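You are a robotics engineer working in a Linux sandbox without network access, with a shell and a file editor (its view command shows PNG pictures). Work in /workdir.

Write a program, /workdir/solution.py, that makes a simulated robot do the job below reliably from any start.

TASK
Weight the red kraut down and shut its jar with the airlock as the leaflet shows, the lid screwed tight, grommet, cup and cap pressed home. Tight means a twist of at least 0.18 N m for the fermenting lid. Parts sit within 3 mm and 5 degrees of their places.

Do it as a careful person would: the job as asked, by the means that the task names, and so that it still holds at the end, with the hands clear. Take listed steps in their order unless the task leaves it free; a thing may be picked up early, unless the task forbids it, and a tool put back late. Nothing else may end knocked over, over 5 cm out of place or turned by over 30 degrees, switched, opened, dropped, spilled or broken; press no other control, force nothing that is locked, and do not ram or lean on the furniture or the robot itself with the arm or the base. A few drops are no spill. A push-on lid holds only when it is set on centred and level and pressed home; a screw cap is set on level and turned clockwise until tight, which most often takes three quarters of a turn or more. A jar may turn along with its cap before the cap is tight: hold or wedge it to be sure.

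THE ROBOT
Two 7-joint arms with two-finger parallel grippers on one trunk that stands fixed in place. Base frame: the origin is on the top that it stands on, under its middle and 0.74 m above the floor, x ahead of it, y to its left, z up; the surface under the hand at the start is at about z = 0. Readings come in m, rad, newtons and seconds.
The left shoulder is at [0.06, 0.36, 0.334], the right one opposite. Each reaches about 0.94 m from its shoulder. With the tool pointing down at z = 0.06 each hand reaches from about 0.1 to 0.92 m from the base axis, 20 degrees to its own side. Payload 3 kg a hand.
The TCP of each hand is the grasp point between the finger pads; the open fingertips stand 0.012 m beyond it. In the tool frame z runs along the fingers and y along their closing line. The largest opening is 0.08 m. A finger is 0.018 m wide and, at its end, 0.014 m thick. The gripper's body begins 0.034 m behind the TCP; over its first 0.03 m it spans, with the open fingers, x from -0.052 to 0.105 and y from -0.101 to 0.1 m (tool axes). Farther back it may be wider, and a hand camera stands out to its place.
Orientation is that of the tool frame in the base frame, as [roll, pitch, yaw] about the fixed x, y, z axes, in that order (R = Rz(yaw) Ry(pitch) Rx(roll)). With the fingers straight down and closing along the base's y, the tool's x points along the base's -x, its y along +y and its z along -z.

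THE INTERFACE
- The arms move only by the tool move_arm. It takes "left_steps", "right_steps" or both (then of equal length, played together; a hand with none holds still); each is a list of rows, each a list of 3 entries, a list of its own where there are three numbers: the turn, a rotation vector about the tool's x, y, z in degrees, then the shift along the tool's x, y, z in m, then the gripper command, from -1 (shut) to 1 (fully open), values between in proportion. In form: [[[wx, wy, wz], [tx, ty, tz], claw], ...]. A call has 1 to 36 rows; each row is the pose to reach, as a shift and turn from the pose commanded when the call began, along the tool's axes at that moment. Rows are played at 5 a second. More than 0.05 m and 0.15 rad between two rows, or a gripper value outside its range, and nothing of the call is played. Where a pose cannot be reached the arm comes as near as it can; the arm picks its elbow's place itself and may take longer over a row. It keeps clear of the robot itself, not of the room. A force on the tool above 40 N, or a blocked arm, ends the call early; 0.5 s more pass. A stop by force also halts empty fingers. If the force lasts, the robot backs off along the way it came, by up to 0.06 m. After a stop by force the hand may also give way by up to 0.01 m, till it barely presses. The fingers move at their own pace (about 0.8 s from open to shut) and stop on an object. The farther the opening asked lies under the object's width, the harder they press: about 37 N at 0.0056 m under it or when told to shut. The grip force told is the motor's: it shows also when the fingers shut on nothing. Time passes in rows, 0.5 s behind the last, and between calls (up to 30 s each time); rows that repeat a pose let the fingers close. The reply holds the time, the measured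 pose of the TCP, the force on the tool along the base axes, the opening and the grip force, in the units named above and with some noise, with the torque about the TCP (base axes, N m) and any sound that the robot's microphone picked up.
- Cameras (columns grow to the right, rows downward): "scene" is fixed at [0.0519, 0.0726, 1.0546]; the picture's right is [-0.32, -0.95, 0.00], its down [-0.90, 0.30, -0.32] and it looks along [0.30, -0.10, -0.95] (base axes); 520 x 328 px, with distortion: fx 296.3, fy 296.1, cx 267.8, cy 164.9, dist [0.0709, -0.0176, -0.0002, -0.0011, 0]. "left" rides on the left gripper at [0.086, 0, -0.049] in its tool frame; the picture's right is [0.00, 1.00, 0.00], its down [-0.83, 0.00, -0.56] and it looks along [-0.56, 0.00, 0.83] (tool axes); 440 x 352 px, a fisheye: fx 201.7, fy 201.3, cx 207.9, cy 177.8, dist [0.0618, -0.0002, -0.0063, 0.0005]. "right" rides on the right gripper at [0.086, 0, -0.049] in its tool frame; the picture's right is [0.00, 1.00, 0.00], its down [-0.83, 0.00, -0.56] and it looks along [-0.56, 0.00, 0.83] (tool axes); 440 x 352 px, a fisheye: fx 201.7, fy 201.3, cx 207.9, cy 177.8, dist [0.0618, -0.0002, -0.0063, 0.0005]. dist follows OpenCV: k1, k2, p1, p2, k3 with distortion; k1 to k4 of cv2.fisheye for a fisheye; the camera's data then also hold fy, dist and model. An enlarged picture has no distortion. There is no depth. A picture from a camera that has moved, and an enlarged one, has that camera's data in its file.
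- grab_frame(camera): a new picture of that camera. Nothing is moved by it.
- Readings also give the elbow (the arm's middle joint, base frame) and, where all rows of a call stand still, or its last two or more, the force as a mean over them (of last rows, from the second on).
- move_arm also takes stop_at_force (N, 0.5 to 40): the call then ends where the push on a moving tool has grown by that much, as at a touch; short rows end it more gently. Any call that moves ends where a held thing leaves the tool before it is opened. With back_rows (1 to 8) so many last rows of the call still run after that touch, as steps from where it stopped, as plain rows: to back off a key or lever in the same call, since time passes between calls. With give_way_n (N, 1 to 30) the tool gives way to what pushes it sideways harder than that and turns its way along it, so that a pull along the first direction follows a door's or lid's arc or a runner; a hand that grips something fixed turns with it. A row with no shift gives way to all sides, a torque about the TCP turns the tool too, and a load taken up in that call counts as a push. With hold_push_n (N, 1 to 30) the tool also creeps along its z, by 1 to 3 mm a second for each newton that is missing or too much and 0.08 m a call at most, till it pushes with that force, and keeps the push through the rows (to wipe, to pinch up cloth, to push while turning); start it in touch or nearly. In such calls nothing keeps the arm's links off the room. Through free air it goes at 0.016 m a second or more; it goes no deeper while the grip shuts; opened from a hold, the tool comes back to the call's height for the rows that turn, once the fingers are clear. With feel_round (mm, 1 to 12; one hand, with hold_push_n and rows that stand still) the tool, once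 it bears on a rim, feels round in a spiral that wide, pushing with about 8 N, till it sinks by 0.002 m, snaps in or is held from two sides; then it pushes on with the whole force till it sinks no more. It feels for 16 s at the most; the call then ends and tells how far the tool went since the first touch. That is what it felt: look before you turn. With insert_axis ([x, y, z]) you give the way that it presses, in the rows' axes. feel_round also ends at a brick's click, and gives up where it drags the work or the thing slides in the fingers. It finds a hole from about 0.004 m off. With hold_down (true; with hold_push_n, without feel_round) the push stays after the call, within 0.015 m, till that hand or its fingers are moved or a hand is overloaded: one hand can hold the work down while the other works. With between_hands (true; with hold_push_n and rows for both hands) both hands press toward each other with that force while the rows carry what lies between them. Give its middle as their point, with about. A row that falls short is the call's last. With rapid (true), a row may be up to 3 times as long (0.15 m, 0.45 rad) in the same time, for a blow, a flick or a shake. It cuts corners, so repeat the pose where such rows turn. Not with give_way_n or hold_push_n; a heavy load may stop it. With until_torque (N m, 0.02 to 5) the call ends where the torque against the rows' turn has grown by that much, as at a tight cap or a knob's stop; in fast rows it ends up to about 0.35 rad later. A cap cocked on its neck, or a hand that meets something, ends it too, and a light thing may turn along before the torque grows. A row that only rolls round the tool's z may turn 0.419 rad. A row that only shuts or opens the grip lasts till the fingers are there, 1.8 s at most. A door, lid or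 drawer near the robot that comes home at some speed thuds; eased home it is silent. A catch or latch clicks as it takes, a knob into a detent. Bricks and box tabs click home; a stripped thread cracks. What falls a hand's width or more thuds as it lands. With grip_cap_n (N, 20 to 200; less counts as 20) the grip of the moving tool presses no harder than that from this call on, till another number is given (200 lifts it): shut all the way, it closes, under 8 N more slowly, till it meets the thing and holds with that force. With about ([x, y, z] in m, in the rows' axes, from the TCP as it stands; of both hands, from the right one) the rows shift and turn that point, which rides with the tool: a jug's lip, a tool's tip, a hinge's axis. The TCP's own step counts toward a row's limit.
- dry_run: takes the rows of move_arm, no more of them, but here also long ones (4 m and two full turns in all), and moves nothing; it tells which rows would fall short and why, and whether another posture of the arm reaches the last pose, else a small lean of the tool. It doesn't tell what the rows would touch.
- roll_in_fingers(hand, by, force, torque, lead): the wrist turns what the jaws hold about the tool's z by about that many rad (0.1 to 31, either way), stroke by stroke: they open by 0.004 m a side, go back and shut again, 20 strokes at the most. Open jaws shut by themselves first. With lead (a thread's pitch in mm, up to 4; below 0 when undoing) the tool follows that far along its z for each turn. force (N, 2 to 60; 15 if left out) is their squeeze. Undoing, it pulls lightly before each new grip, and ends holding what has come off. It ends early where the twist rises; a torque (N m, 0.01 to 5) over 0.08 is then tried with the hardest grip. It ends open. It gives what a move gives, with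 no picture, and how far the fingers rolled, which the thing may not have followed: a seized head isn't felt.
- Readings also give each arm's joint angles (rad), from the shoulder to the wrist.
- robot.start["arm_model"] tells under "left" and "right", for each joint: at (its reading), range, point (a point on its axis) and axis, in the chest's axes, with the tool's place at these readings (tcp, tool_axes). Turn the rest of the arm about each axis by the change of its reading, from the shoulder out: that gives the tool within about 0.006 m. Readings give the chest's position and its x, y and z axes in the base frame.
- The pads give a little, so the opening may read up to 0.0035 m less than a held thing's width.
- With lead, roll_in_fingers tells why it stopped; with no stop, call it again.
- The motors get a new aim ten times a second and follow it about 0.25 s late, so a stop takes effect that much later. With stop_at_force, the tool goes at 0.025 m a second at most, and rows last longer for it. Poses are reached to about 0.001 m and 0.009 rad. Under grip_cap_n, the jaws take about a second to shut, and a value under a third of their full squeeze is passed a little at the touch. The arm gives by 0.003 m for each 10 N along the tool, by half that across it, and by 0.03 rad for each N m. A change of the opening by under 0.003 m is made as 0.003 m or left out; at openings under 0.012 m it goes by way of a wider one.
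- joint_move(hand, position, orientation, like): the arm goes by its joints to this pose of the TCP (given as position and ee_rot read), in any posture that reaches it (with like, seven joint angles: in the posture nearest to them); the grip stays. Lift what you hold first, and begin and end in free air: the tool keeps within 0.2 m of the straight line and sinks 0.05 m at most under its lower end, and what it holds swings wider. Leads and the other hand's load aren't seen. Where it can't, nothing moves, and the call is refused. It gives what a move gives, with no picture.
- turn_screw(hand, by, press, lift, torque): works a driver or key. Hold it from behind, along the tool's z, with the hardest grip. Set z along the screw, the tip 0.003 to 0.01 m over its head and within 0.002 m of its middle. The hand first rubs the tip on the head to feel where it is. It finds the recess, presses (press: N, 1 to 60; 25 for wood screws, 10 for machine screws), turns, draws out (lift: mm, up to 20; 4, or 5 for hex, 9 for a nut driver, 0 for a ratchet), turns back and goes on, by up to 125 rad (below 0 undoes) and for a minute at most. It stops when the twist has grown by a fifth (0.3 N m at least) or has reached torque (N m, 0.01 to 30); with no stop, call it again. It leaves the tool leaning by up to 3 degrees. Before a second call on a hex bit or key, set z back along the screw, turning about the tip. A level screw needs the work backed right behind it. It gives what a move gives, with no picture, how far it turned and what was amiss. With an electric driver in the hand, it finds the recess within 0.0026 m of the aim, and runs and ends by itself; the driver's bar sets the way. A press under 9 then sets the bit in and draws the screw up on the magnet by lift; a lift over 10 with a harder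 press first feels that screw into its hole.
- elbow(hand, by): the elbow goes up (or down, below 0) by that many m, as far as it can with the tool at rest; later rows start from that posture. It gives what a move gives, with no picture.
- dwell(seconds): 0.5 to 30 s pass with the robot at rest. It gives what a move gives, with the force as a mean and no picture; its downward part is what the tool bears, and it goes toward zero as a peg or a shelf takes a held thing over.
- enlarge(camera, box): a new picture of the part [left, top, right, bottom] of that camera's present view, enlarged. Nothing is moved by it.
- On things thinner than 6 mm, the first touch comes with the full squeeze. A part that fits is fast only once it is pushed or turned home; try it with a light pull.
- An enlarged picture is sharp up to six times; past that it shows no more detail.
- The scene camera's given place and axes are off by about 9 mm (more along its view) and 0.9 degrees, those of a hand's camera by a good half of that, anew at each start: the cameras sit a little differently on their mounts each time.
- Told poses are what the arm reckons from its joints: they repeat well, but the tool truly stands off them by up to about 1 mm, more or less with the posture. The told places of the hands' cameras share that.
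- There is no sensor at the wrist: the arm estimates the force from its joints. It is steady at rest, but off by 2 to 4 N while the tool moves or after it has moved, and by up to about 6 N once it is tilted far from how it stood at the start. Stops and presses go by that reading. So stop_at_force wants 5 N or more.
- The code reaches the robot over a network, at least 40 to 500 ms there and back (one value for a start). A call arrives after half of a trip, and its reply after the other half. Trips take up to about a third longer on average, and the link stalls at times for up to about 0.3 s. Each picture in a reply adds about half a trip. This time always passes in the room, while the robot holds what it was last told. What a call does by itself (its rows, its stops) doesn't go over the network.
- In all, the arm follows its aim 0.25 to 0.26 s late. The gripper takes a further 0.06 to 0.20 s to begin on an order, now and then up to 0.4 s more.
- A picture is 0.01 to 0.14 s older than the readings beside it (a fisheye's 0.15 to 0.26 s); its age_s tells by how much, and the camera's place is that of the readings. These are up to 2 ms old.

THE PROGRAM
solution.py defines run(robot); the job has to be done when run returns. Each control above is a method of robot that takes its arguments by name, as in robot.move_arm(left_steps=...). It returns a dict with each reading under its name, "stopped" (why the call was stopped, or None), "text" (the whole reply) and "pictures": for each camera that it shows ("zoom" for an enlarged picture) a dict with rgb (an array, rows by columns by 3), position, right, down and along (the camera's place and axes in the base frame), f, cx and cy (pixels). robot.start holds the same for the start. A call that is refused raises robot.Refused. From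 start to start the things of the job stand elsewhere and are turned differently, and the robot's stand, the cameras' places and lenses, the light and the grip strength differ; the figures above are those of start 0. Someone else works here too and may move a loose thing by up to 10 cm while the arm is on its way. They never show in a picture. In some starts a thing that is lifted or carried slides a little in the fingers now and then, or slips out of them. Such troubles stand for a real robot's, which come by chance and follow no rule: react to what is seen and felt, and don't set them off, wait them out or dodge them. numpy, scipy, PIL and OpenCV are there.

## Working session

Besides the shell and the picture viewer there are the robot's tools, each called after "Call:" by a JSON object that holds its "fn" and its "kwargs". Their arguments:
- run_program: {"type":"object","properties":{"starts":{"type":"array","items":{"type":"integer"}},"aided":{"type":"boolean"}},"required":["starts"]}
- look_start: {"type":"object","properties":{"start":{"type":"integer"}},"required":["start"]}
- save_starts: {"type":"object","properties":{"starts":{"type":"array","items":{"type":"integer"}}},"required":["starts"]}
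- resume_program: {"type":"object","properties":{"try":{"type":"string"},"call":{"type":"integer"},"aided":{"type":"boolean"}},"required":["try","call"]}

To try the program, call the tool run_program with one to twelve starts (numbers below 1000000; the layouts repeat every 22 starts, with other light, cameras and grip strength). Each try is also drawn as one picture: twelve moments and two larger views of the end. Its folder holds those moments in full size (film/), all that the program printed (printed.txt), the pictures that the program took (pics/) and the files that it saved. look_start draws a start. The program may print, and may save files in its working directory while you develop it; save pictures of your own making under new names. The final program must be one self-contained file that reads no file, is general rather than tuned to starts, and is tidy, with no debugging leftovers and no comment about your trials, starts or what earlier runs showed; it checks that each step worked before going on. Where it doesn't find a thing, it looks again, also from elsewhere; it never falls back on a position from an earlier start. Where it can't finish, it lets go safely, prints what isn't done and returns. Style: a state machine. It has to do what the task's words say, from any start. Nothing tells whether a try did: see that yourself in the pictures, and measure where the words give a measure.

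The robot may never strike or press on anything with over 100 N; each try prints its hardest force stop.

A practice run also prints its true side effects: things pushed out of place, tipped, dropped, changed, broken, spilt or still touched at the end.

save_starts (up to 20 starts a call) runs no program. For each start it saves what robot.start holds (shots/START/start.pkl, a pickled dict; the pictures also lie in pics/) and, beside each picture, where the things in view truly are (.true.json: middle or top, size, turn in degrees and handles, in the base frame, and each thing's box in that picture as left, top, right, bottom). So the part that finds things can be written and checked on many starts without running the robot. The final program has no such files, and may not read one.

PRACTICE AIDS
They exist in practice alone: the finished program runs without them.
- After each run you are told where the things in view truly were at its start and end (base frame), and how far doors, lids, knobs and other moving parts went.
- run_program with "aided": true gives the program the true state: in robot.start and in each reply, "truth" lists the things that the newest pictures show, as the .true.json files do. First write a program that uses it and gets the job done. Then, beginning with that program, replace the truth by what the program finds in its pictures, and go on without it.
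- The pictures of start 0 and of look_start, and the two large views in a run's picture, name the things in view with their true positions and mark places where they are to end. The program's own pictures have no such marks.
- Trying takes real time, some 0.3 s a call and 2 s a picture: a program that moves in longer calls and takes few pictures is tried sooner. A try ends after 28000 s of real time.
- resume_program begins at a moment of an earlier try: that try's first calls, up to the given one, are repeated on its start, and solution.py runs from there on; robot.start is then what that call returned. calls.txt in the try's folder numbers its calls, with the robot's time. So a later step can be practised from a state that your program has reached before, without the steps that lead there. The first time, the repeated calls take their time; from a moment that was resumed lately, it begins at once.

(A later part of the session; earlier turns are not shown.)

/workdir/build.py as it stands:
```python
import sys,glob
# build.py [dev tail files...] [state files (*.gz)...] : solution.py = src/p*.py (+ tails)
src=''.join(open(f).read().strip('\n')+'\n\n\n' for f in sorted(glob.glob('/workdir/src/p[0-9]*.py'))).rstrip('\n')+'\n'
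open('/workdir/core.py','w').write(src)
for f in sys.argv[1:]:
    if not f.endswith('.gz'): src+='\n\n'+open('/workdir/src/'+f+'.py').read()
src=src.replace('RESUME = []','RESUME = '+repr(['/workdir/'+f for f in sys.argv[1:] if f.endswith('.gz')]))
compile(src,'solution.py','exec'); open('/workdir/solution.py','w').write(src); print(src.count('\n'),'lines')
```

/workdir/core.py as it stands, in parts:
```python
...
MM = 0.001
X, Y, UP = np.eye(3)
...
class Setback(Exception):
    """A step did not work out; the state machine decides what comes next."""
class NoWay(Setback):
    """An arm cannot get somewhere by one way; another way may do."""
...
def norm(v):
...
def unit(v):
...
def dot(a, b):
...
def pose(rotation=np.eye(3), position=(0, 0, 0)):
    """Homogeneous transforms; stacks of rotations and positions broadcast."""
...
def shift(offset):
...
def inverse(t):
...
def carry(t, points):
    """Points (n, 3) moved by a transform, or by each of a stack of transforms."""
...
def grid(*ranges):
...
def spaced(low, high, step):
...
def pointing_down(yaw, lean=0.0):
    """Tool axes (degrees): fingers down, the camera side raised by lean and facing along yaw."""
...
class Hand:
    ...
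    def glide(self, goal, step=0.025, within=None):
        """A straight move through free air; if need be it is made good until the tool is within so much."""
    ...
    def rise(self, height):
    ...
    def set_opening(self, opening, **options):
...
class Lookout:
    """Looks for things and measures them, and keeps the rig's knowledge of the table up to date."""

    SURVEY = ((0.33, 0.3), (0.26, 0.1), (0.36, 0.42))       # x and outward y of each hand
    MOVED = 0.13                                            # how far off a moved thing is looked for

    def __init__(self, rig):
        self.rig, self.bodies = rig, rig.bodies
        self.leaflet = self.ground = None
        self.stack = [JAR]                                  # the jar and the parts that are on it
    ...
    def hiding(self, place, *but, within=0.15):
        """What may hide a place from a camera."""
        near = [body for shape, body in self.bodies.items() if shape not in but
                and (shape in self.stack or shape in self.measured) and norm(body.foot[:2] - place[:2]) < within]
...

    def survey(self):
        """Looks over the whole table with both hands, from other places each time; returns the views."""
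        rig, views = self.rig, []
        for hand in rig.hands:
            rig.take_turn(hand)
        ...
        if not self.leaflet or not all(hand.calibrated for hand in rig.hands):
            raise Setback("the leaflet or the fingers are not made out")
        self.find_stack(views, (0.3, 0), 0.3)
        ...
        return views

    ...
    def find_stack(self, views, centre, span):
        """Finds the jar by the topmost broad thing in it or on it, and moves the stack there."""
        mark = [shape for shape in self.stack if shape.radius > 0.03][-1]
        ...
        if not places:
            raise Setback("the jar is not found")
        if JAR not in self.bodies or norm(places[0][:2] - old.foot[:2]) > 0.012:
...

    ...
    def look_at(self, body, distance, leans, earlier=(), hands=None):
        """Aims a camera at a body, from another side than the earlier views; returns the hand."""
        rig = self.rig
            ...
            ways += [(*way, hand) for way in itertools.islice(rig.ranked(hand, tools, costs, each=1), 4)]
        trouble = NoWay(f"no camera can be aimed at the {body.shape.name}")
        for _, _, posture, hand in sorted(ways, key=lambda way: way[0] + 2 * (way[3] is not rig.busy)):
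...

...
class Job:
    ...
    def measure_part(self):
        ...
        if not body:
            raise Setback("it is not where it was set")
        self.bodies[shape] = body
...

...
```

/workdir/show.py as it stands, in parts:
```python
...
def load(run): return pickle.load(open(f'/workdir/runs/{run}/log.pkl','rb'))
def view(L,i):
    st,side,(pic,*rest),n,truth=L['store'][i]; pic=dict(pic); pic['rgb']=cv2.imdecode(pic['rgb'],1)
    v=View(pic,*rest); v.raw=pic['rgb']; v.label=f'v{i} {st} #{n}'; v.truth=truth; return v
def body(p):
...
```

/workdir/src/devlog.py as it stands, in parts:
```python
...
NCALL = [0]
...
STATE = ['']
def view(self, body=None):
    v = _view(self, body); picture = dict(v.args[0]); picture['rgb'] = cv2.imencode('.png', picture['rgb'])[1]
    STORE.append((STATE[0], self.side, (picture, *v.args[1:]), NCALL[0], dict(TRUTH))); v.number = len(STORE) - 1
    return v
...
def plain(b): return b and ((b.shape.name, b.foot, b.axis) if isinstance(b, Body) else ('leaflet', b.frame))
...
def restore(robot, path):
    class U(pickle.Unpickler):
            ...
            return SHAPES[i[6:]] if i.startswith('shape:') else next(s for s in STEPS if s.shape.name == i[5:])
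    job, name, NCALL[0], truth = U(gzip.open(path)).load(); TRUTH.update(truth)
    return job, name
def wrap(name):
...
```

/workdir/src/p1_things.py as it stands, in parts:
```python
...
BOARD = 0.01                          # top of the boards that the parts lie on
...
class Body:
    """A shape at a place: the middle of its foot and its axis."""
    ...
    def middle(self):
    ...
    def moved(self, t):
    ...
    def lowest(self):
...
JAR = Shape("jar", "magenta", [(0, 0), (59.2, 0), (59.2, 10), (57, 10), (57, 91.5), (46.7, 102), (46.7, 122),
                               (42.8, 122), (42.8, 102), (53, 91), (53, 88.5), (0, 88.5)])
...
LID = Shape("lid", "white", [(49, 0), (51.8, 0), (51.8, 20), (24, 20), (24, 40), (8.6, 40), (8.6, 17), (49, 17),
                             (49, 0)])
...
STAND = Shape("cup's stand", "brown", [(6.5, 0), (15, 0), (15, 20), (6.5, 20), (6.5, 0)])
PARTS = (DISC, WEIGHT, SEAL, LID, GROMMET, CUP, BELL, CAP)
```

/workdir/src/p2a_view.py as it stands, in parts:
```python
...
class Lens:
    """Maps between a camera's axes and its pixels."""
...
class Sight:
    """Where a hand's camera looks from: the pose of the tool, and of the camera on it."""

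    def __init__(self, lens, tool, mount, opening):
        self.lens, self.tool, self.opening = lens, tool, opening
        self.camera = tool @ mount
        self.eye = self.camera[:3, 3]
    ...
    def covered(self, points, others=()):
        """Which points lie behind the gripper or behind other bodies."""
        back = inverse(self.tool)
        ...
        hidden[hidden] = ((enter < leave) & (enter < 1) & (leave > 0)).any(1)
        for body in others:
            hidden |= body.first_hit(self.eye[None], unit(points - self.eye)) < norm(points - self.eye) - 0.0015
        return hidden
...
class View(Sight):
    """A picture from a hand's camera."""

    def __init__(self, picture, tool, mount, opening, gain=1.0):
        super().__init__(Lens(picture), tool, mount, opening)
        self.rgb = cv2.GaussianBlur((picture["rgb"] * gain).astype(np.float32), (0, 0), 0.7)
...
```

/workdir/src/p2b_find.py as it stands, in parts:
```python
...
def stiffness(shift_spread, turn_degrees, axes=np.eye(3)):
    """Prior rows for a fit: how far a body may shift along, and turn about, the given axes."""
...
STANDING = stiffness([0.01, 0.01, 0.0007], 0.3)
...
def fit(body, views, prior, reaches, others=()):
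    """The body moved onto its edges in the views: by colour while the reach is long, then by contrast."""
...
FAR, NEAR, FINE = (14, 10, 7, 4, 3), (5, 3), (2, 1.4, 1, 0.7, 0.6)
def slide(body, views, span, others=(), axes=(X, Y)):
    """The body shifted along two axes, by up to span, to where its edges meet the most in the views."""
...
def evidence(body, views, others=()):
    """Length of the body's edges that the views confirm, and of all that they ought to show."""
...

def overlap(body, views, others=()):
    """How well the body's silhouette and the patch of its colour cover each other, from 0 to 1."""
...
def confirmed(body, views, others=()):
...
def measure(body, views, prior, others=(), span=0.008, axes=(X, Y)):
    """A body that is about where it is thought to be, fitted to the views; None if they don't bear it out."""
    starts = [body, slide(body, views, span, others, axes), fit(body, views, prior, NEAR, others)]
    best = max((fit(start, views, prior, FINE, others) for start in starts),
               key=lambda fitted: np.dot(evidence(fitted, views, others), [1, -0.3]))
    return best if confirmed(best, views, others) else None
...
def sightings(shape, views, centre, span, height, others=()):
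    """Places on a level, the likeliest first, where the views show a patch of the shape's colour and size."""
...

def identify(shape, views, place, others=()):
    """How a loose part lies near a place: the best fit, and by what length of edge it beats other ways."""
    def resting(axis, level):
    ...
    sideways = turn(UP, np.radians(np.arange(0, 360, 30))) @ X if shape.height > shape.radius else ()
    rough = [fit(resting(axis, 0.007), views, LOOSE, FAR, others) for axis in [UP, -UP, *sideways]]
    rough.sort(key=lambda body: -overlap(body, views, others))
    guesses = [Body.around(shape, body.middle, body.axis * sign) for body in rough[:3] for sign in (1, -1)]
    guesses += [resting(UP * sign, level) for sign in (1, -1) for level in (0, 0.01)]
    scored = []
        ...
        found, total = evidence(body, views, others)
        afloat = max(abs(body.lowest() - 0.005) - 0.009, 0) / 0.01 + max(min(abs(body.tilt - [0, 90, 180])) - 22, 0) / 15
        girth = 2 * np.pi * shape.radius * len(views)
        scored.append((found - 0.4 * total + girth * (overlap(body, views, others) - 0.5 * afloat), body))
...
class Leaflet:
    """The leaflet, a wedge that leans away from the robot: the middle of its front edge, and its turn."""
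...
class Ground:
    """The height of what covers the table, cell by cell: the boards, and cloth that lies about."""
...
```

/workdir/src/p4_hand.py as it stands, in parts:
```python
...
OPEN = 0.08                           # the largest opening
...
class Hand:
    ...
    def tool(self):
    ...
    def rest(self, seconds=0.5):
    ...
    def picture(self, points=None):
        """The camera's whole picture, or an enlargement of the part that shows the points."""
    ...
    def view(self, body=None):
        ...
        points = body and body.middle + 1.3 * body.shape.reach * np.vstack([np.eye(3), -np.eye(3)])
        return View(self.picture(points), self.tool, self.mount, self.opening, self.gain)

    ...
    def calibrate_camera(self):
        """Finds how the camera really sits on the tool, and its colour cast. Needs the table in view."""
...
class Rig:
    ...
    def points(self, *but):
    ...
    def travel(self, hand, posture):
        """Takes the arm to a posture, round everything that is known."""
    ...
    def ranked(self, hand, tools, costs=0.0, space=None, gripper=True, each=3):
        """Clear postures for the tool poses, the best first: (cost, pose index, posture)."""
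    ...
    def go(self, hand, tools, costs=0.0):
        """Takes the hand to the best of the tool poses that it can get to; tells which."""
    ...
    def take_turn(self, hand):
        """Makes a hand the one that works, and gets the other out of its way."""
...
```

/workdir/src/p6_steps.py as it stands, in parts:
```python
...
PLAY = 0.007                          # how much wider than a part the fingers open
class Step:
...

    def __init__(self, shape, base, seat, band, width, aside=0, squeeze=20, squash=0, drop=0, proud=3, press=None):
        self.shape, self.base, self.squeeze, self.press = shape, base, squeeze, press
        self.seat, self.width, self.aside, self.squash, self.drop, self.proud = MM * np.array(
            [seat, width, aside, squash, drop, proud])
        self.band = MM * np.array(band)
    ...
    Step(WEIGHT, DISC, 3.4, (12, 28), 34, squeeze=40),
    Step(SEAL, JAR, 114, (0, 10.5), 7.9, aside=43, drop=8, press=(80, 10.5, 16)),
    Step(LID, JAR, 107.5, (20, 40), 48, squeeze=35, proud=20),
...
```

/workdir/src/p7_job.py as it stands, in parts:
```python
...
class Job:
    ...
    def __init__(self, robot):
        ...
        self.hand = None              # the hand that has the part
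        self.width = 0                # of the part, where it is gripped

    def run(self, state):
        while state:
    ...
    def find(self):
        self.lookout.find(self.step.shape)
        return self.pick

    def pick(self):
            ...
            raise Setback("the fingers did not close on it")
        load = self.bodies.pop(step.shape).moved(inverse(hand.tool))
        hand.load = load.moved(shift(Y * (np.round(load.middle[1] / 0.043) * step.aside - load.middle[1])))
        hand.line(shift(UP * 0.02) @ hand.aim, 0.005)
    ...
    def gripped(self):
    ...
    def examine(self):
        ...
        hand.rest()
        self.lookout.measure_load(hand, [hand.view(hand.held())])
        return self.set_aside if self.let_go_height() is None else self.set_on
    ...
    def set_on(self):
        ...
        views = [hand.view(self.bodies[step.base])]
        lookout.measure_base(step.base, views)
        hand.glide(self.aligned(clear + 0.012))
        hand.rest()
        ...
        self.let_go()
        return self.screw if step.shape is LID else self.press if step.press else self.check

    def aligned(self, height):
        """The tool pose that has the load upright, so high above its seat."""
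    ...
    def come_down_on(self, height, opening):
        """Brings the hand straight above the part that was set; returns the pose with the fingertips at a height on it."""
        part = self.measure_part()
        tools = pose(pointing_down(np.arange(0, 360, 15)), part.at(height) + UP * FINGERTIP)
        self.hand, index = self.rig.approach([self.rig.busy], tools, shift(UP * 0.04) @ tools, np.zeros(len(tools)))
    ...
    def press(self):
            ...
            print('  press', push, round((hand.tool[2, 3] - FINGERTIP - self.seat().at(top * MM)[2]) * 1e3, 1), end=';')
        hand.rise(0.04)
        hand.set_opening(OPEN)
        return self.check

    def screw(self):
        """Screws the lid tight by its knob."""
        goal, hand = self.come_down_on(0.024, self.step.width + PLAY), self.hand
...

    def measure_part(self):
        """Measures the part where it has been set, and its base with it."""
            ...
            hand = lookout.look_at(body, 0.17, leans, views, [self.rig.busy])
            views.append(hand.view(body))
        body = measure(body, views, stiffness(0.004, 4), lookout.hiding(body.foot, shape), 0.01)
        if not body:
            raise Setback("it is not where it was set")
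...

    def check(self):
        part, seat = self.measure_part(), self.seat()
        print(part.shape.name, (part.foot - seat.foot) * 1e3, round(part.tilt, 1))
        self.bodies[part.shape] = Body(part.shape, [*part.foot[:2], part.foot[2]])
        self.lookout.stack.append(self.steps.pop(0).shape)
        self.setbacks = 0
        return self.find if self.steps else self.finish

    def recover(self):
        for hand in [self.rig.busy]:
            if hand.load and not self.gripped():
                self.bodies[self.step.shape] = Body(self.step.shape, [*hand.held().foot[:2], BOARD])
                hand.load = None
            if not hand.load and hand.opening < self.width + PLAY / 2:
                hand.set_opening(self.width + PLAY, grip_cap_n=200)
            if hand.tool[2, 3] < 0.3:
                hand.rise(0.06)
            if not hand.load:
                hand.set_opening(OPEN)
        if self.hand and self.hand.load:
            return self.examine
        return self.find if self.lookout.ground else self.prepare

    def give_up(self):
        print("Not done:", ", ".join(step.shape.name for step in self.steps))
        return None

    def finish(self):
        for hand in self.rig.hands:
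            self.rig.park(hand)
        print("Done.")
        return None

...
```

```bash
cd /workdir && cp -r src src_bak_019 && python3 - <<'EOF'
import re
def sub(path, old, new, count=1):
    s=open(path).read(); assert old in s, (path, old); open(path,'w').write(s.replace(old,new,count))
# views carry their own load as a hider
p='src/p2a_view.py'
sub(p,'''    def __init__(self, lens, tool, mount, opening):
        self.lens, self.tool, self.opening = lens, tool, opening
''','''    def __init__(self, lens, tool, mount, opening, carried=()):
        self.lens, self.tool, self.opening, self.carried = lens, tool, opening, carried
''')
sub(p,'''"""Which points lie behind the gripper or behind other bodies."""''','''"""Which points lie behind the gripper, what it carries, or other bodies."""''')
sub(p,"        for body in others:\n            hidden |=","        for body in (*others, *self.carried):\n            hidden |=")
sub(p,'''    def __init__(self, picture, tool, mount, opening, gain=1.0):
        super().__init__(Lens(picture), tool, mount, opening)''','''    def __init__(self, picture, tool, mount, opening, gain=1.0, carried=()):
        super().__init__(Lens(picture), tool, mount, opening, carried)''')
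p='src/p4_hand.py'
sub(p,'''        return View(self.picture(points), self.tool, self.mount, self.opening, self.gain)''',
'''        carried = [self.held()] if self.load and not (body and body.shape is self.load.shape) else []
        return View(self.picture(points), self.tool, self.mount, self.opening, self.gain, carried)''')
p='src/p2b_find.py'
sub(p,'''def identify(shape, views, place, others=()):
    """How a loose part lies near a place: the best fit, and by what length of edge it beats other ways."""''',
'''def identify(shape, views, place, others, levels):
    """How a loose part lies near a place, on something between two levels.

    Returns the best fit, and by what length of edge it beats those that point another way."""''')
sub(p,"resting(axis, 0.007)","resting(axis, np.mean(levels))")
sub(p,"for level in (0, 0.01)]","for level in spaced(*levels, 0.012)]")
sub(p,'''        afloat = max(abs(body.lowest() - 0.005) - 0.009, 0) / 0.01 + max(min(abs(body.tilt - [0, 90, 180])) - 22, 0) / 15
''','''        afloat = max(abs(body.lowest() - np.clip(body.lowest(), *levels)) - 0.004, 0) / 0.01
        afloat += max(min(abs(body.tilt - [0, 90, 180])) - 22, 0) / 15
''')
s=open(p).read(); open(p,'w').write(re.sub(r'\n{4,}','\n\n\n',s))
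EOF
cat > src/p5_lookout.py <<'EOF'
# ---------------------------------------------------------------- looking

class Lookout:
    """Looks for things and measures them, and keeps the rig's knowledge of the table up to date."""

    SURVEY = ((0.33, 0.3), (0.26, 0.1), (0.36, 0.42))       # x and outward y of each hand
    MOVED = 0.13                                            # how far off a moved thing is looked for
    TABLE = (0, BOARD)                                      # levels of the table and of the boards

    def __init__(self, rig):
        self.rig, self.bodies = rig, rig.bodies
        self.leaflet = self.ground = None
        self.stack = [JAR]                                  # the jar and the parts that are home on it
        self.measured = set()                               # shapes whose pose is more than a sighting

    def hiding(self, place, *but, within=0.15):
        """What may hide a place from a camera."""
        return [self.leaflet] + [
            body for shape, body in self.bodies.items() if shape not in but
            and (shape in self.stack or shape in self.measured) and norm(body.foot[:2] - place[:2]) < within]

    def loose(self):
        held = [hand.load.shape for hand in self.rig.hands if hand.load]
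        return [shape for shape in (*PARTS, STAND) if shape not in self.stack + held]

    def stack_points(self):
        return np.vstack([self.bodies[shape].points() for shape in self.stack])

    def on_jar(self, body):
        return norm((body.middle - self.bodies[JAR].foot)[:2]) < 1.5 * JAR.radius and body.middle[2] > 0.07

    def survey(self):
        """Looks over the whole table with both hands, from other places each time; returns the views."""
        rig, views = self.rig, []
        for hand in sorted(rig.hands, key=lambda hand: hand is not rig.busy):
            rig.take_turn(hand)
            for x, y in self.SURVEY:
                jitter = rig.rng.uniform(-1, 1, 3) * [0.05, 0.04, 0.012] * bool(self.ground)
                yaws = np.array([0, 15, -15, 35, -35])
                places = [x, hand.outward * y, 0.33] + jitter + np.outer([0, 0.04], UP)[:, None]
                tools = pose(pointing_down(yaws, 22), places).reshape(-1, 4, 4)
                rig.go(hand, tools, np.r_[abs(yaws) / 15, abs(yaws) / 15 + 3])
                if not hand.calibrated and not hand.load:
                    hand.calibrate_camera()
                views.append(hand.view())
        self.leaflet = Leaflet.find(views) or self.leaflet
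        if not self.leaflet or not all(hand.calibrated for hand in rig.hands):
            raise Setback("the leaflet or the fingers are not made out")
        self.find_stack(views, (0.3, 0), 0.3)
        self.ground = Ground(views, [self.leaflet, self.bodies[JAR]])
        rig.fixtures = np.vstack([self.leaflet.points(), self.ground.points()])
        for shape in self.loose():
            for place in self.sight(shape, views)[:1]:
                if shape not in self.bodies or norm(self.bodies[shape].middle - place) > 0.03:
                    self.suppose(Body(shape, [*place[:2], BOARD]))
        return views

    def suppose(self, body):
        """Notes where a thing probably is."""
        self.bodies[body.shape] = body
        self.measured.discard(body.shape)

    def know(self, body):
        """Notes where a thing has been measured."""
        self.bodies[body.shape] = body
        self.measured.add(body.shape)

    def sight(self, shape, views, centre=(0.38, 0), span=(0.32, 0.65), level=0.025):
        """Places on a level where the views suggest the shape."""
        return sightings(shape, views, centre, span, level, self.hiding(np.zeros(3), shape, within=np.inf))

    def find_stack(self, views, centre, span):
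        """Finds the jar by the topmost broad thing in it or on it, and moves the stack there."""
        mark = [shape for shape in self.stack if shape.radius > 0.03][-1]
        old = self.bodies.get(mark) or Body(JAR, np.zeros(3))
        others = [self.leaflet]
        places = sightings(mark, views, centre, span, 0.11 if mark is JAR else old.middle[2], others)
        if any(norm(place[:2] - old.foot[:2]) < 0.012 for place in places[:1]):
            return
        guide = self.bodies.get(LID if LID in self.stack else JAR, old)
        rough = [slide(guide.moved(shift((place - old.foot) * [1, 1, 0])), views, 0.03, others) for place in places[:2]]
        if JAR in self.bodies:
            rough += filter(None, [measure(guide, views, STANDING, others)])
        if not rough:
            raise Setback("the jar is not found")
        self.bodies.setdefault(JAR, old)
        self.move_stack(max(rough, key=lambda body: merit(body, views, others)).foot - guide.foot)

    def move_stack(self, offset):
        """Shifts the jar over the table, with all that is on it."""
        for shape in [shape for shape, body in self.bodies.items() if shape in self.stack or self.on_jar(body)]:
            self.bodies[shape] = self.bodies[shape].moved(shift(offset * [1, 1, 0]))

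    def look_at(self, body, distance, leans, earlier=(), hands=None):
        """Aims a camera at a body, from another side than the earlier views; returns the hand."""
        rig = self.rig
        yaw, lean = grid(np.arange(0, 360, 15), leans).T
        others = self.hiding(body.middle, body.shape, within=0.25)
        marks = body.points()[::len(body.shape.points) // 24]
        ways = []
        for hand in hands or rig.hands:
            tools = pose(pointing_down(yaw, lean), body.middle) @ shift(-carry(hand.mount, UP[None] * distance)[0])
            eyes = (tools @ hand.mount)[:, :3, 3]
            bearing = unit((eyes - body.middle) * [1, 1, 0])
            costs = 0.05 * abs(lean - leans[0]) + 8 * np.array(
                [Sight(hand.lens, tool, hand.mount, OPEN).covered(marks, others).mean() for tool in tools])
            for view in earlier:
                costs += 3 * np.maximum(bearing @ unit(view.eye - body.middle), 0)
            if earlier:
                costs += 3 * norm(body.axis[:2]) * (1 - abs(bearing @ body.axis))
            ways += [(*way, hand) for way in itertools.islice(rig.ranked(hand, tools, costs, each=1), 4)]
        trouble = NoWay(f"no camera can be aimed at the {body.shape.name}")
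        for _, _, posture, hand in sorted(ways, key=lambda way: way[0] + 2 * (way[3] is not rig.busy)):
            try:
                rig.take_turn(hand)
                rig.travel(hand, posture)
                hand.rest()
                return hand
            except NoWay as no_way:
                trouble = no_way
        raise trouble

    def find(self, seat):
        """Measures the part for a seat: where it was last seen, or else wherever a new survey suggests it."""
        shape, last = seat.shape, self.bodies.get(seat.shape)
        if last and self.on_jar(last):
            if self.inspect(last, seat):
                return
            last = Body(shape, [*last.foot[:2], BOARD])
        if last and self.inspect(last):
            return
        self.bodies.pop(shape, None)
        known = self.bodies[JAR].foot
        for place in self.sight(shape, self.survey()):
            if self.inspect(Body(shape, [*place[:2], BOARD])):
                return
        seat = seat.moved(shift(self.bodies[JAR].foot - known))
        if not self.inspect(seat, seat):
            raise Setback("it is not found")

    def inspect(self, body, seat=None):
        """Looks closely for a part on the table or, given its seat, on the jar; tells whether it is there."""
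        shape = body.shape
        self.measured.discard(shape)
        wide = [self.look_at(body, 0.24, (25, 10, 40)).view()]
        if seat:
            self.find_stack(wide, body.middle, self.MOVED)
            levels = min(seat.foot[2], JAR.height), self.stack_points()[:, 2].max()
            places = self.sight(shape, wide, self.bodies[JAR].foot, JAR.radius, levels[1] + 0.005)
        else:
            levels, places = self.TABLE, self.sight(shape, wide, body.middle, self.MOVED)
        for place in places[:2]:
            body = identify(shape, wide, place, self.hiding(place, shape), levels)[0]
            if overlap(body, wide, self.hiding(place, shape)) > 0.3:
                break
        else:
            return False
        self.bodies[shape], close = body, []
        while len(close) < 4:
            hand = self.look_at(body, 0.17, (0, -10, 15, 30), close or wide)
            close.append(hand.view(body))
            if len(wide) < 2:
                wide.append(hand.view())
            others = self.hiding(body.middle, shape)
            body, margin = identify(shape, close + wide[:1], body.middle, others, levels)
            if not confirmed(body, close[-1:], others):
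                if len(close) > 1:
                    return False
            elif margin > 0.02:
                break
        self.know(body)
        self.update_neighbours(body, wide)
        return True

    def update_neighbours(self, part, views):
        for shape in self.loose():
            old = self.bodies.get(shape)
            if shape is part.shape or not old or norm(old.middle - part.middle) > 0.2:
                continue
            others = self.hiding(old.middle, shape)
            if shape in self.measured and overlap(old, views, others) > 0.5:
                continue
            for place in self.sight(shape, views, old.middle, self.MOVED)[:1]:
                body = identify(shape, views, place, self.hiding(place, shape), self.TABLE)[0]
                if overlap(body, views, self.hiding(place, shape)) > 0.35:
                    self.know(body)

    def measure_load(self, hand):
        """Measures how the load sits in the fingers."""
        axes = hand.tool[:3, :3]
        prior = stiffness([0.002, 0.0005, 0.003], [1, 4, 1], axes)
        body = measure(hand.held(), [hand.view(hand.held())], prior, (), 0.01, (axes[:, 0], axes[:, 2]))
        if not body:
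            raise Setback("it does not sit in the fingers as it should")
        hand.load = body.moved(inverse(hand.tool))

    def measure_base(self, shape, views):
        """Fits a part of the stack to the views, and moves the whole stack with it; tells whether it is there."""
        old = self.bodies[shape]
        body = measure(old, views, STANDING, self.hiding(old.foot, shape), 0.012)
        if body:
            self.move_stack(body.foot - old.foot)
        return bool(body)

    def measure_set(self, shape, base):
        """Measures a part that has been set on the jar, and its base, from two sides."""
        body, views = self.bodies[shape], []
        for leans in ((25, 35, 15), (-5, 5, 15)):
            hand = self.look_at(body, 0.17, leans, views, [self.rig.busy])
            views.append(hand.view(max(body, self.bodies[base], key=lambda body: body.shape.reach)))
        body = measure(body, views, stiffness(0.004, 4), self.hiding(body.foot, shape), 0.01)
        if not body:
            raise Setback("it is not where it was set")
        self.know(body)
        self.measure_base(base, views)
        self.know(body)
EOF
python3 - <<'EOF'
def sub(path, old, new, count=1):
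    s=open(path).read(); assert old in s, (path, old); open(path,'w').write(s.replace(old,new,count))
p='/workdir/src/p2b_find.py'
sub(p,'''def overlap(body''','''def merit(body, views, others):
    """Length of confirmed edge, less a share of all that ought to show."""
    return np.dot(evidence(body, views, others), [1, -0.3])


def overlap(body''')
sub(p,'''    best = max((fit(start, views, prior, FINE, others) for start in starts),
               key=lambda fitted: np.dot(evidence(fitted, views, others), [1, -0.3]))''','''    best = max((fit(start, views, prior, FINE, others) for start in starts), key=lambda b: merit(b, views, others))''')
EOF
```

```text
(no output)
```

```bash
cd /workdir && python3 - <<'EOF'
def sub(path, old, new, count=1):
    s=open(path).read(); assert old in s, (path, old); open(path,'w').write(s.replace(old,new,count))
p='/workdir/src/p5_lookout.py'
sub(p,'''        body, views = self.bodies[shape], []
''','''        body, views, base_views = self.bodies[shape], [], []
''')
sub(p,'''            views.append(hand.view(max(body, self.bodies[base], key=lambda body: body.shape.reach)))
''','''            views.append(hand.view(body))
            base_views.append(hand.view(self.bodies[base]))
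''')
sub(p,"self.measure_base(base, views)","self.measure_base(base, base_views)")

p='/workdir/src/p7_job.py'
sub(p,'''        self.width = 0                # of the part, where it is gripped
''','''        self.width = 0                # of the part, where it is gripped
        self.fast = False             # whether the part has been pressed or screwed home
''')
sub(p,'''    def stack_points(self):
        return np.vstack([self.bodies[shape].points() for shape in self.lookout.stack])

''','')
s=open(p).read().replace('self.stack_points()','self.lookout.stack_points()'); open(p,'w').write(s)
sub(p,'''        self.lookout.find(self.step.shape)
        return self.pick
''','''        self.lookout.find(self.seat())
        return self.check if self.on_seat() else self.pick

    def on_seat(self):
        """Whether the part rests on its seat, ready to be made fast if that is needed."""
        part, seat = self.bodies[self.step.shape], self.seat()
        return (norm((part.foot - seat.foot)[:2]) < self.step.slack and part.tilt < self.step.askew
                and part.foot[2] - seat.foot[2] < self.step.proud + MM)
''')
sub(p,'''        load = self.bodies.pop(step.shape).moved(inverse(hand.tool))
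''','''        load, self.fast = self.bodies.pop(step.shape).moved(inverse(hand.tool)), False
''')
sub(p,"self.lookout.measure_load(hand, [hand.view(hand.held())])","self.lookout.measure_load(hand)")
sub(p,"lookout.measure_load(hand, [hand.view(hand.held())])","lookout.measure_load(hand)")
sub(p,'''        lookout.measure_base(step.base, views)
        hand.glide(self.aligned(clear + 0.012))''','''        if not lookout.measure_base(step.base, views):
            raise Setback(f"the {step.base.name} is not made out")
        hand.glide(self.aligned(clear + 0.012))''')
sub(p,"        return self.screw if step.shape is LID else self.press if step.press else self.check\n","        return self.check\n")
sub(p,"        part = self.measure_part()\n        tools","        part = self.bodies[self.step.shape]\n        tools")
s=open(p).read()
a=s.index('    def measure_part(self):'); b=s.index('    def give_up(self):')
s=s[:a]+'''    def check(self):
        """Looks at the part that was set: it is home, is still to be made fast, or has to be set anew."""
        step = self.step
        self.lookout.measure_set(step.shape, step.base)
        part, seat = self.bodies[step.shape], self.seat()
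        print(part.shape.name, (part.foot - seat.foot) * 1e3, round(part.tilt, 1))
        if not self.on_seat():
            raise Setback("it is not on its seat")
        if not self.fast and (step.press or step.shape is LID):
            return self.press if step.press else self.screw
        self.bodies[part.shape] = Body(part.shape, [*part.foot[:2], part.foot[2]])
        self.lookout.stack.append(self.steps.pop(0).shape)
        self.setbacks, self.fast = 0, False
        return self.find if self.steps else self.finish

    def recover(self):
        """Backs the hand off, and takes up the step again from what it has or has not in its fingers."""
        hand, lookout = self.rig.busy, self.lookout
        if hand.load and not self.gripped():
            lost, hand.load = hand.held(), None
            fallen = Body(lost.shape, [*lost.foot[:2], BOARD])
            lookout.suppose(self.seat().moved(shift(UP * self.step.proud)) if lookout.on_jar(lost) else fallen)
        if not hand.load and hand.opening < self.width + PLAY / 2:
            hand.set_opening(self.width + PLAY, grip_cap_n=200)
        if hand.tool[2, 3] < 0.3:
            hand.rise(0.06)
        if hand.load:
            return self.examine
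        hand.set_opening(OPEN)
        return self.find if lookout.ground else self.prepare

'''+s[b:]
open(p,'w').write(s)
sub(p,'''        hand.rise(0.04)
        hand.set_opening(OPEN)
        return self.check

    def screw''','''        hand.rise(0.04)
        hand.set_opening(OPEN)
        self.fast = True
        return self.check

    def screw''')
sub(p,'''        hand.rise(0.04)
        hand.set_opening(OPEN)
        return self.check
''','''        hand.rise(0.04)
        hand.set_opening(OPEN)
        self.fast = True
        return self.check
''')
p='/workdir/src/p6_steps.py'
sub(p,'''squash=0, drop=0, proud=3, press=None):
        self.shape, self.base, self.squeeze, self.press = shape, base, squeeze, press
        self.seat, self.width, self.aside, self.squash, self.drop, self.proud = MM * np.array(
            [seat, width, aside, squash, drop, proud])''','''squash=0, drop=0, proud=3, slack=4,
                 askew=12, press=None):
        self.shape, self.base, self.squeeze, self.askew, self.press = shape, base, squeeze, askew, press
        self.seat, self.width, self.aside, self.squash, self.drop, self.proud, self.slack = MM * np.array(
            [seat, width, aside, squash, drop, proud, slack])''')
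sub(p,"drop=8, press=(80, 10.5, 16)","drop=8, proud=8, press=(80, 10.5, 16)")
p='/workdir/src/devlog.py'
sub(p,"    job, name, NCALL[0], truth = U(gzip.open(path)).load(); TRUTH.update(truth)\n","    job, name, NCALL[0], truth = U(gzip.open(path)).load(); TRUTH.update(truth); job.__dict__.setdefault('fast', False)\n")
sub(p,"STORE.append((STATE[0], self.side, (picture, *v.args[1:]),","STORE.append((STATE[0], self.side, (picture, *v.args[1:5], [plain(b) for b in v.carried]),")
sub('/workdir/show.py',"    v=View(pic,*rest);","    if len(rest)>4: rest[4]=[body(b) for b in rest[4]]\n    v=View(pic,*rest);")
EOF
grep -n "== find lid" -A2 runs/019_start1/log.txt | head -3; ls runs/019_start1/*.gz runs/019_start18/*.gz | xargs -n1 basename | tr '\n' ' '; grep -n "== " runs/019_start18/log.txt | sed -n 18,40p
```

```text
151:== find lid cpu32 
152-   truth jar:[272. -41.  61.]t0y98.0 packing disc:[273. -40. 103.]t0y81.0 weight:[274. -40. 106.]t0y-114.0 seal:[273. -40. 119.]t0y-114.0
153-  #198 t313 r join position=[0.301, -0.123, 0.177] -> [ 301.5 -123.6  176.5] F[-0.2  1.4 -0.9] Tz0.08 w79.6 g0 dq 0.05 q[ 0.3 -0.2  0.4  2.6  0.2  1.  -1.5] 
state_108.gz state_125.gz state_132.gz state_139.gz state_152.gz state_169.gz state_189.gz state_197.gz state_205.gz state_220.gz state_233.gz state_245.gz state_257.gz state_269.gz state_281.gz state_293.gz state_305.gz state_317.gz state_329.gz state_39.gz state_47.gz state_60.gz state_79.gz state_86.gz state_95.gz state_105.gz state_121.gz state_128.gz state_136.gz state_149.gz state_165.gz state_185.gz state_192.gz state_199.gz state_212.gz state_225.gz state_234.gz state_261.gz state_276.gz state_291.gz state_306.gz state_321.gz state_336.gz state_351.gz state_39.gz state_47.gz state_60.gz state_77.gz state_83.gz state_92.gz 148:== find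 lid cpu33 
158:== pick lid cpu39 
167:== examine lid cpu44 
169:== set_on lid cpu44 
176:== note lid cpu45 the jar is not where it was
177:== recover lid cpu45 
179:== examine lid cpu45 
181:== set_on lid cpu45 
185:== note lid cpu46 it slipped out of the fingers
186:== recover lid cpu46 
190:== find lid cpu46 
208:== note lid cpu52 the jar is not found
209:== recover lid cpu52 
211:== find lid cpu52 
221:== note lid cpu54 the jar is not found
222:== recover lid cpu54 
224:== find lid cpu54 
234:== note lid cpu57 the jar is not found
235:== recover lid cpu57 
237:== find lid cpu57 
247:== note lid cpu59 the jar is not found
248:== recover lid cpu59 
250:== find lid cpu59 
```

```bash
cd /workdir && python3 build.py devlog runs/019_start1/state_197.gz runs/019_start4/state_224.gz runs/019_start18/state_192.gz
```

```text
1827 lines
```

Call:
{"fn": "resume_program", "kwargs": {"try": "019_start1", "call": 197, "aided": true}}

```text
start 1: the program ran to its end; ended at 686 s after 240 calls; force stops 0; side effects: kraut lock is still touched; picture: runs/020_start1/film.png
truly, at the start (base frame, m): kraut jar middle [0.272, -0.041, 0.061], turned 98.0 degrees; packing disc middle [0.177, 0.197, 0.025], turned 3.0 degrees; pickling weight middle [0.278, 0.356, 0.021], turned 136.0 degrees; jar seal middle [0.376, 0.135, 0.015], turned 152.0 degrees; airlock bell middle [0.283, -0.312, 0.029], turned 122.0 degrees; fermenting lid middle [0.235, -0.216, 0.03], turned -89.0 degrees; rubber grommet middle [0.328, -0.31, 0.02], turned -25.0 degrees; airlock cup middle [0.434, -0.257, 0.028], turned -57.0 degrees; airlock cap middle [0.427, -0.324, 0.023], turned 166.0 degrees; kraut jar leaflet middle [0.582, 0.037, 0.133], turned -87.0 degrees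; kraut jar parts board middle [0.311, -0.245, 0.015], turned -89.0 degrees; blue t-shirt middle [0.285, -0.566, 0.028], its own corners (two of the hem, then the upper outer ends) [[0.222, -0.548, 0.002], [0.251, -0.635, 0.002], [0.281, -0.662, 0.001], [0.241, -0.484, 0.001]], the middle of its top edge [0.385, -0.587, 0.002], 20% lying open
truly, at the end (base frame, m): kraut jar middle [0.271, -0.041, 0.061], turned 79.0 degrees; packing disc middle [0.272, -0.041, 0.103], turned 62.0 degrees; pickling weight middle [0.273, -0.041, 0.106], turned -133.0 degrees; jar seal middle [0.271, -0.041, 0.119], turned -134.0 degrees; airlock bell middle [0.283, -0.312, 0.029], turned 122.0 degrees; fermenting lid middle [0.271, -0.041, 0.129], turned 32.0 degrees; rubber grommet middle [0.271, -0.041, 0.149], turned -31.0 degrees; airlock cup middle [0.289, 0.022, 0.243], turned 62.0 degrees; airlock cap middle [0.427, -0.324, 0.023], turned 166.0 degrees; kraut jar parts board middle [0.315, 0.23, 0.005], turned -90.0 degrees; kraut jar leaflet middle [0.582, 0.037, 0.133], turned -87.0 degrees; kraut jar parts board middle [0.311, -0.245, 0.015], turned -89.0 degrees
lid [ 0.6 -0.5  8. ] 0.0
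lid [-0.9 -0.3  2.1] 0.3
grommet [-0.2  0.2  1.5] 0.6
  press 8 0.7;  press 14 -0.1;  press 20 -0.2;  press 25 -0.2;  press 30 -0.2;grommet [0.1 0.  0.1] 0.3
cup: the grommet is not made out
cup: the grommet is not made out
cup: the grommet is not made out
cup: the grommet is not made out
cup: the grommet is not made out
cup: the grommet is not made out
cup: the grommet is not made out
cup: the grommet is not made out
cup: the grommet is not made out
cup: the grommet is not made out
Not done: cup, bell, cap
```

```bash
cd /workdir && ./lg 020_start1 "== set_on lid" 100 210
```

```text
== set_on lid cpu10 
 #221 t351 r join -> [ 318.3 -233.5 178.3] F[-0.7 1.9 -1. ] Tz0.21 w47.3 g37 
 #222 t353 r join -> [337.2 -22.7 213.1] F[ 0.3 0.5 -1.2] Tz0.14 w47.3 g37 
 F7 measure jar v[6] foot [273.8 -40.4 0.8] tilt 0.1 moved [1.5 0.1 0.8] 0.1deg q0.93 o0.41 err [1.8 0.6 0.8] tilt 0 
 #227 t357 r move 3r [-0.1 0. 0.1] [22.9 -0.2 70.4] c0 -> [275.8 -39.6 174.6] F[0.4 1.4 0. ] Tz0.24 w47.3 g36 
 F8 measure lid v[7] foot [273.5 -40.6 136.8] tilt 0.7 moved [-0.4 -0.1 -1. ] 0.7deg q0.81 o0.74 err [0.7 0.5 0.8] tilt 1 
 F9 measure jar v[6, 8] foot [273.2 -40.5 0.6] tilt 0.1 moved [-0.6 -0.1 0.6] 0.1deg q1.00 o0.34 err [1. 0.4 0.6] tilt 0 
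 #231 t361 r move 1r [-0. -0.7 -0. ] [-4.1 0. 5.7] c0 -> [275.3 -40. 168.1] F[-1. 1.2 -0.4] Tz0.23 w47.3 g36 
 #233 t364 r move 9r [-0.1 0. 0.1] [-16.2 0. 19. ] c0 stop_at_force=7 -> [275. -40.3 153.3] F[0.5 0.9 2.3] Tz0.26 w47.3 g36 TOUCH r7
 above seat 7.6 off [-0.5 -0.4] tilt 0.1 lean 41
 #234 t366 r move 3r [0 0 0] c55 grip_cap_n=200 -> [275. -40.3 153.3] F[0.1 1.3 1.7] Tz0.27 w55.1 g0 
 #235 t368 r move 4r [ 0. 0. -25.] c55 -> [291.3 -36.1 172.1] F[-0.8 1.7 -0.9] Tz0.29 w55.1 g0 
 #236 t370 r move 5r [ 38.9 -0.1 -45.7] c55 -> [290.9 -36.1 232.6] F[ 0.1 1.2 -1. ] Tz0.12 w55.1 g0 
 #237 t371 r move 3r [0 0 0] c80 -> [290.9 -36.1 232.4] F[ 0.2 1.2 -1. ] Tz0.12 w79.9 g0 
== check lid cpu11 
 #238 t373 r join -> [308.4 -48.6 210.7] F[-1.6 1.6 -0.9] Tz0.23 w79.9 g0 
 #242 t378 r join -> [300.7 -48.7 210.1] F[0.6 0.2 1. ] Tz0.00 w79.9 g0 
 #243 t380 r join -> [294.2 -46.9 211.3] F[-1. 0.3 0.6] Tz0.11 w79.9 g0 
 #244 t382 r join -> [286.2 -43. 214.3] F[0.7 0.4 0.4] Tz0.07 w79.9 g0 
 #245 t385 r join -> [278.8 -37.5 218.5] F[ 0. -0.8 0. ] Tz-0.02 w79.9 g0 
 F10 measure lid v[9, 11] foot [273.1 -40.7 115.5] tilt 0.0 moved [0.4 0.2 0.4] 0.1deg q0.87 o0.83 err [1.1 0.3 0.5] tilt 0 
 F11 measure jar v[10, 12] foot [272.4 -40.2 0. ] tilt 0.1 moved [-0.7 0.3 0. ] 0.1deg q0.54 o0.00 err [0.4 0.9 0. ] tilt 0 
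== screw lid cpu12 
 #249 t389 r join -> [272.4 -40.7 191.5] F[0.3 0.1 0.5] Tz0.12 w79.9 g0 
 #251 t391 r move 3r [0 0 0] c55 -> [272.8 -40.8 191.3] F[0.5 0. 0.9] Tz0.14 w55.1 g0 
 #252 t392 r move 1r [-0. -0. 18.] c55 -> [273.1 -40.3 173.3] F[ 1. -0.6 0. ] Tz0.10 w55.1 g0 
 #254 t395 r move 5r [ 0. 0. 22.] c55 stop_at_force=10 -> [273.3 -40.6 151.6] F[ 0.6 -0.3 0.8] Tz0.04 w55.1 g0 
 #255 t438 r roll by=12 force=25 torque=0.25 lead=3 -> [271.9 -40.8 144.9] F[0.7 1.1 0.7] Tz0.11 w71.7 g0 fingers rolled: 9.739 | strokes: 5 | stopped: the twist at the wrist rose to the torque asked for
 #256 t440 r move 3r [0 0 0] c55 -> [271.9 -40.7 144.8] F[0.8 1.1 0.6] Tz0.11 w54.7 g0 
 #257 t441 r move 3r [ 0.2 -0. -40. ] c55 -> [271.6 -41.4 184.7] F[ 0. 0. -1.7] Tz0.18 w54.7 g0 
 #258 t443 r move 3r [0 0 0] c80 -> [271.8 -41.2 184.6] F[ 0.1 -0.1 -1.6] Tz0.16 w79.6 g0 
== check lid cpu12 
 #259 t445 r join -> [246. -16.3 210.8] F[ 0.9 -1.3 0.3] Tz0.03 w79.6 g0 
 #263 t450 r join -> [260.6 -29.5 212.1] F[0.6 0.2 0.2] Tz-0.02 w79.6 g0 
 #264 t452 r join -> [278.4 -37.5 218.9] F[-0.9 0.2 -1.4] Tz0.07 w79.6 g0 
 F12 measure lid v[13, 15] foot [271.6 -40.8 109.6] tilt 0.3 moved [-1.5 -0.1 -5.9] 0.3deg q0.81 o0.88 err [0.6 1.1 0.6] tilt 0 
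 F13 measure jar v[14, 16] foot [272.4 -40.5 -0.4] tilt 0.1 moved [ 0. -0.3 -0.4] 0.1deg q0.48 o0.00 err [ 1.3 1.6 -0.4] tilt 0 
== find grommet cpu13 
 truth jar:[271. -42. 61.]t0y79.0 packing disc:[272. -42. 103.]t0y62.0 weight:[273. -41. 106.]t0y-133.0 seal:[271. -41. 119.]t0y-134.0 lid:[271. -42. 129.]t0y34.0
 #268 t458 r join -> [ 346.9 -167.6 188.4] F[-0.4 1.1 -0.4] Tz0.10 w79.6 g0 
 #269 t462 r join -> [ 352.5 -301.5 163.9] F[ 0.4 1. -0.3] Tz0.10 w79.6 g0 
 F14 identify grommet v[17] foot [ 331.9 -309.4 7. ] tilt 9.9 moved [ 4.1 1.3 -8. ] 9.9deg q0.85 o0.57 err [ 2.2 0.5 -3.1] tilt 0 margin 101
 #272 t466 r join -> [ 372.4 -319.7 88.8] F[-1.1 1.1 1.1] Tz0.16 w79.6 g0 
 F15 identify grommet v[18, 17] foot [ 329.8 -309.9 10. ] tilt 3.5 moved [-0.4 -0.4 3.1] 3.5deg q0.82 o0.74 err [ 1.2 0. -0.1] tilt 0 margin 151
 F16 identify cup v[17, 19] foot [ 453.6 -284.9 27.4] tilt 91.9 moved [ 19.6 -26.9 35.4] 91.9deg q0.88 o0.90 err [ 1.6 0.5 -0.6] tilt 90 margin 495
 F17 identify cap v[17, 19] foot [ 428.4 -324.4 9.3] tilt 1.1 moved [ 0.4 -0.4 -3.7] 1.1deg q0.96 o0.90 err [ 1.2 -0.5 -1.7] tilt 0 margin 108
== pick grommet cpu16 
 #276 t476 r join -> [ 361.3 -297.2 94. ] F[ 0.3 -0.8 -0.3] Tz0.10 w79.6 g0 
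 #278 t478 r move 3r [0 0 0] c35 -> [ 361.5 -297.3 94.2] F[ 0.2 -0.7 -0.1] Tz0.13 w34.7 g0 
 F18 measure grommet v[20] foot [ 329.7 -309.4 9.7] tilt 3.3 moved [-0.1 0.5 -0.2] 0.3deg q0.84 o0.93 err [ 1.2 0.5 -0.3] tilt 0 
 #281 t482 r move 2r [-0. 0.3 -0. ] [-0.4 0.5 40.1] c35 -> [ 342.7 -303.8 58.7] F[1.3 0.3 0.5] Tz0.04 w34.7 g0 
 #283 t485 r move 7r [-0. 0. 30.] c35 stop_at_force=8 -> [ 330.1 -308.8 32.1] F[0.2 1.1 0.4] Tz0.17 w34.7 g0 
 #284 t487 r move 3r [0 0 0] c24 grip_cap_n=20 -> [ 330. -309. 32.6] F[0.2 0.9 0.2] Tz0.14 w23.5 g3 stopped in row 3 (right hand): the held thing left the tool; the commanded pose is now the measured one
 #285 t488 r move 4r [ 9.6 -0.3 -17.5] c24 -> [ 329.6 -308.7 52.6] F[ 0.8 0.4 -1.6] Tz0.02 w25.2 g3 
 #286 t490 r move 4r [ 24.1 -0.6 -43.8] c24 -> [ 330. -308.9 102.3] F[ 0.5 1.4 -2. ] Tz0.22 w25.2 g3 
== examine grommet cpu21 
 F19 measure grommet v[21] foot [ 330. -309.2 78.4] tilt 0.8 moved [ 0.4 0.2 -1.1] 3.0deg q0.81 o0.90 err [ 1.9 -0. -1.6] tilt 0 
== set_on grommet cpu21 
 #289 t494 r join -> [334. -23.3 224.1] F[-0.1 0.4 0. ] Tz0.12 w25.2 g2 
 F20 measure lid v[23] foot [272.4 -41.3 109.7] tilt 0.0 moved [ 0.8 -0.4 0.1] 0.0deg q0.95 o0.91 err [1.4 0.7 0.7] tilt 0 
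 #294 t498 r move 3r [ 0.1 0. -0.1] [37.8 -0.7 64.5] c24 -> [271.9 -41.9 185.2] F[ 0.4 -0.1 1.1] Tz0.08 w25.8 g4 
 F21 measure grommet v[24] foot [271.2 -42. 163. ] tilt 0.3 moved [-1. -0.3 1.7] 0.3deg q0.80 o0.91 err [1.3 0. 0. ] tilt 0 
 F22 measure lid v[23, 25] foot [272.3 -41.3 109.6] tilt 0.0 moved [-0.1 -0. -0. ] 0.0deg q0.87 o0.91 err [1.3 0.7 0.6] tilt 0 
 #298 t501 r move 1r [ 0.1 -0.2 0.1] [-5.5 0. 8.1] c24 -> [273.1 -41.7 175.6] F[ 0.1 -0.3 0.8] Tz0.16 w26.9 g11 
 #300 t504 r move 1r [-0.2 0.4 -0.3] c24 -> [273.8 -40.7 175.6] F[-0.3 -0.1 0. ] Tz0.11 w26.9 g11 
 #302 t506 r move 1r [ 0.4 -0.1 0.1] c24 -> [272.8 -40.7 175.4] F[0.1 0.3 0.6] Tz0.13 w26.9 g11 
 #304 t509 r move 4r [-5.1 -0.3 8.9] c24 stop_at_force=7 -> [272.9 -41.2 166. ] F[0.6 1.3 0.5] Tz0.13 w26.9 g11 
 above seat 4.1 off [-0.4 -0.1] tilt 0.3 lean 29
 #305 t511 r move 3r [0 0 0] c35 grip_cap_n=200 -> [272.9 -41.2 166. ] F[0.6 1.3 0.7] Tz0.13 w34.7 g0 
 #306 t512 r move 4r [ 0. 0. -25.] c35 -> [284.7 -38.1 188.3] F[-0.2 -0.5 -1.4] Tz0.05 w34.7 g0 
 #307 t514 r move 5r [ 28.9 -0.1 -52.6] c35 -> [285.2 -38. 248.5] F[ 0.2 0.8 -1.1] Tz0.10 w34.7 g0 
 #308 t516 r move 3r [0 0 0] c80 -> [285.3 -38. 248.2] F[ 0.5 0.6 -1.1] Tz0.08 w79.9 g0 
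== check grommet cpu21 
 #309 t518 r join -> [307.3 -49.9 228.9] F[-0.7 -0.4 0. ] Tz0.10 w79.9 g0 
 #313 t523 r join -> [292.1 -46.8 231.6] F[ 0.9 0.6 -0.1] Tz0.00 w79.9 g0 
 #314 t526 r join -> [277.8 -42.9 237. ] F[ 0.4 -0.3 -0.6] Tz-0.11 w79.9 g0 
 F23 measure grommet v[26, 28] foot [271.8 -41.3 141.1] tilt 0.6 moved [ 0. 0.1 -2.7] 0.8deg q0.91 o0.90 err [0.7 0.7 1.1] tilt 0 
 F24 measure lid v[27, 29] foot [272. -41.4 110. ] tilt 0.1 moved [-0.2 -0.2 0.4] 0.1deg q0.82 o0.82 err [1. 0.5 1. ] tilt 0 
== press grommet cpu22 
 #318 t530 r join -> [272.1 -40.7 212.9] F[ 0.9 -0.4 0.6] Tz0.08 w79.9 g0 
 #320 t533 r move 3r [0 0 0] c12 -> [272. -40.9 213. ] F[ 1.3 -0.8 0.6] Tz0.12 w11.9 g0 
 #321 t534 r move 2r [-0. -0. 32.] c12 -> [272. -41.3 180.9] F[0.8 0. 0.9] Tz0.00 w11.9 g0 
 #323 t538 r move 9r [ 0. 0. 16.] c12 stop_at_force=6 -> [272.1 -40.8 172.6] F[1. 0.5 1.2] Tz0.01 w11.9 g0 TOUCH r7
 #324 t540 r move 9r [0. 0. 0.] c12 hold_push_n=8 -> [272.2 -40.6 172.3] F[1. 0.1 9.4] Tz0.11 w11.9 g0 
 #325 t543 r move 9r [0. 0. 0.] c12 hold_push_n=14 -> [271.9 -40.5 171.5] F[-1.7 -0.6 10.5] Tz0.06 w11.6 g0 heard: snap
 #326 t545 r move 9r [0. 0. 0.] c12 hold_push_n=20 -> [271.9 -40.4 171.4] F[-4.3 -2.7 18.2] Tz0.07 w11.6 g0 
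 #327 t548 r move 9r [0. 0. 0.] c12 hold_push_n=25 -> [271.8 -40.2 171.4] F[-3.9 -4.7 22.9] Tz0.07 w11.6 g0 
 #328 t551 r move 9r [0. 0. 0.] c12 hold_push_n=30 -> [271.7 -40. 171.4] F[-5.3 -5.3 26.5] Tz0.03 w11.6 g0 
 #329 t552 r move 3r [ 0.1 0.1 -40. ] c12 -> [271.5 -42.1 201.2] F[-0.1 -0.4 -2.7] Tz0.05 w11.9 g0 
 #330 t554 r move 3r [0 0 0] c80 -> [271.6 -42. 201. ] F[-0.2 -0.3 -2.9] Tz0.05 w79.9 g0 
== check grommet cpu22 
 #331 t558 r join -> [245.2 -17. 226.3] F[ 2.5 0.2 -0.4] Tz-0.06 w79.9 g0 
 #335 t562 r join -> [259.8 -30.6 228.3] F[-0.2 0.5 -0.3] Tz0.05 w79.9 g0 
 #336 t565 r join -> [277.6 -39.9 234.5] F[ 0. 1.5 -1. ] Tz-0.04 w79.9 g0 
 F25 measure grommet v[30, 32] foot [271.8 -41.2 139.7] tilt 0.3 moved [-0. 0.1 -1.3] 0.4deg q0.91 o0.91 err [ 0.8 -0.2 0.7] tilt 0 
 F26 measure lid v[31, 33] foot [271.7 -41.2 109.7] tilt 0.1 moved [-0.3 0.3 0.1] 0.1deg q0.86 o0.85 err [ 0.7 -0.2 0.7] tilt 0 
== find cup cpu23 
 truth jar:[271. -41. 61.]t0y79.0 packing disc:[272. -41. 103.]t0y62.0 weight:[273. -41. 106.]t0y-133.0 seal:[271. -41. 119.]t0y-134.0 lid:[271. -41. 129.]t0y32.0 grommet:[271. -41. 149.]t0y-31.0
 #340 t570 r join -> [ 370.7 -117.7 205.3] F[ 0.2 1.3 -0.4] Tz0.09 w79.9 g0 
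 #341 t573 r join -> [ 444.1 -236.6 170.6] F[0. 1.9 0.5] Tz0.03 w79.9 g0 
```

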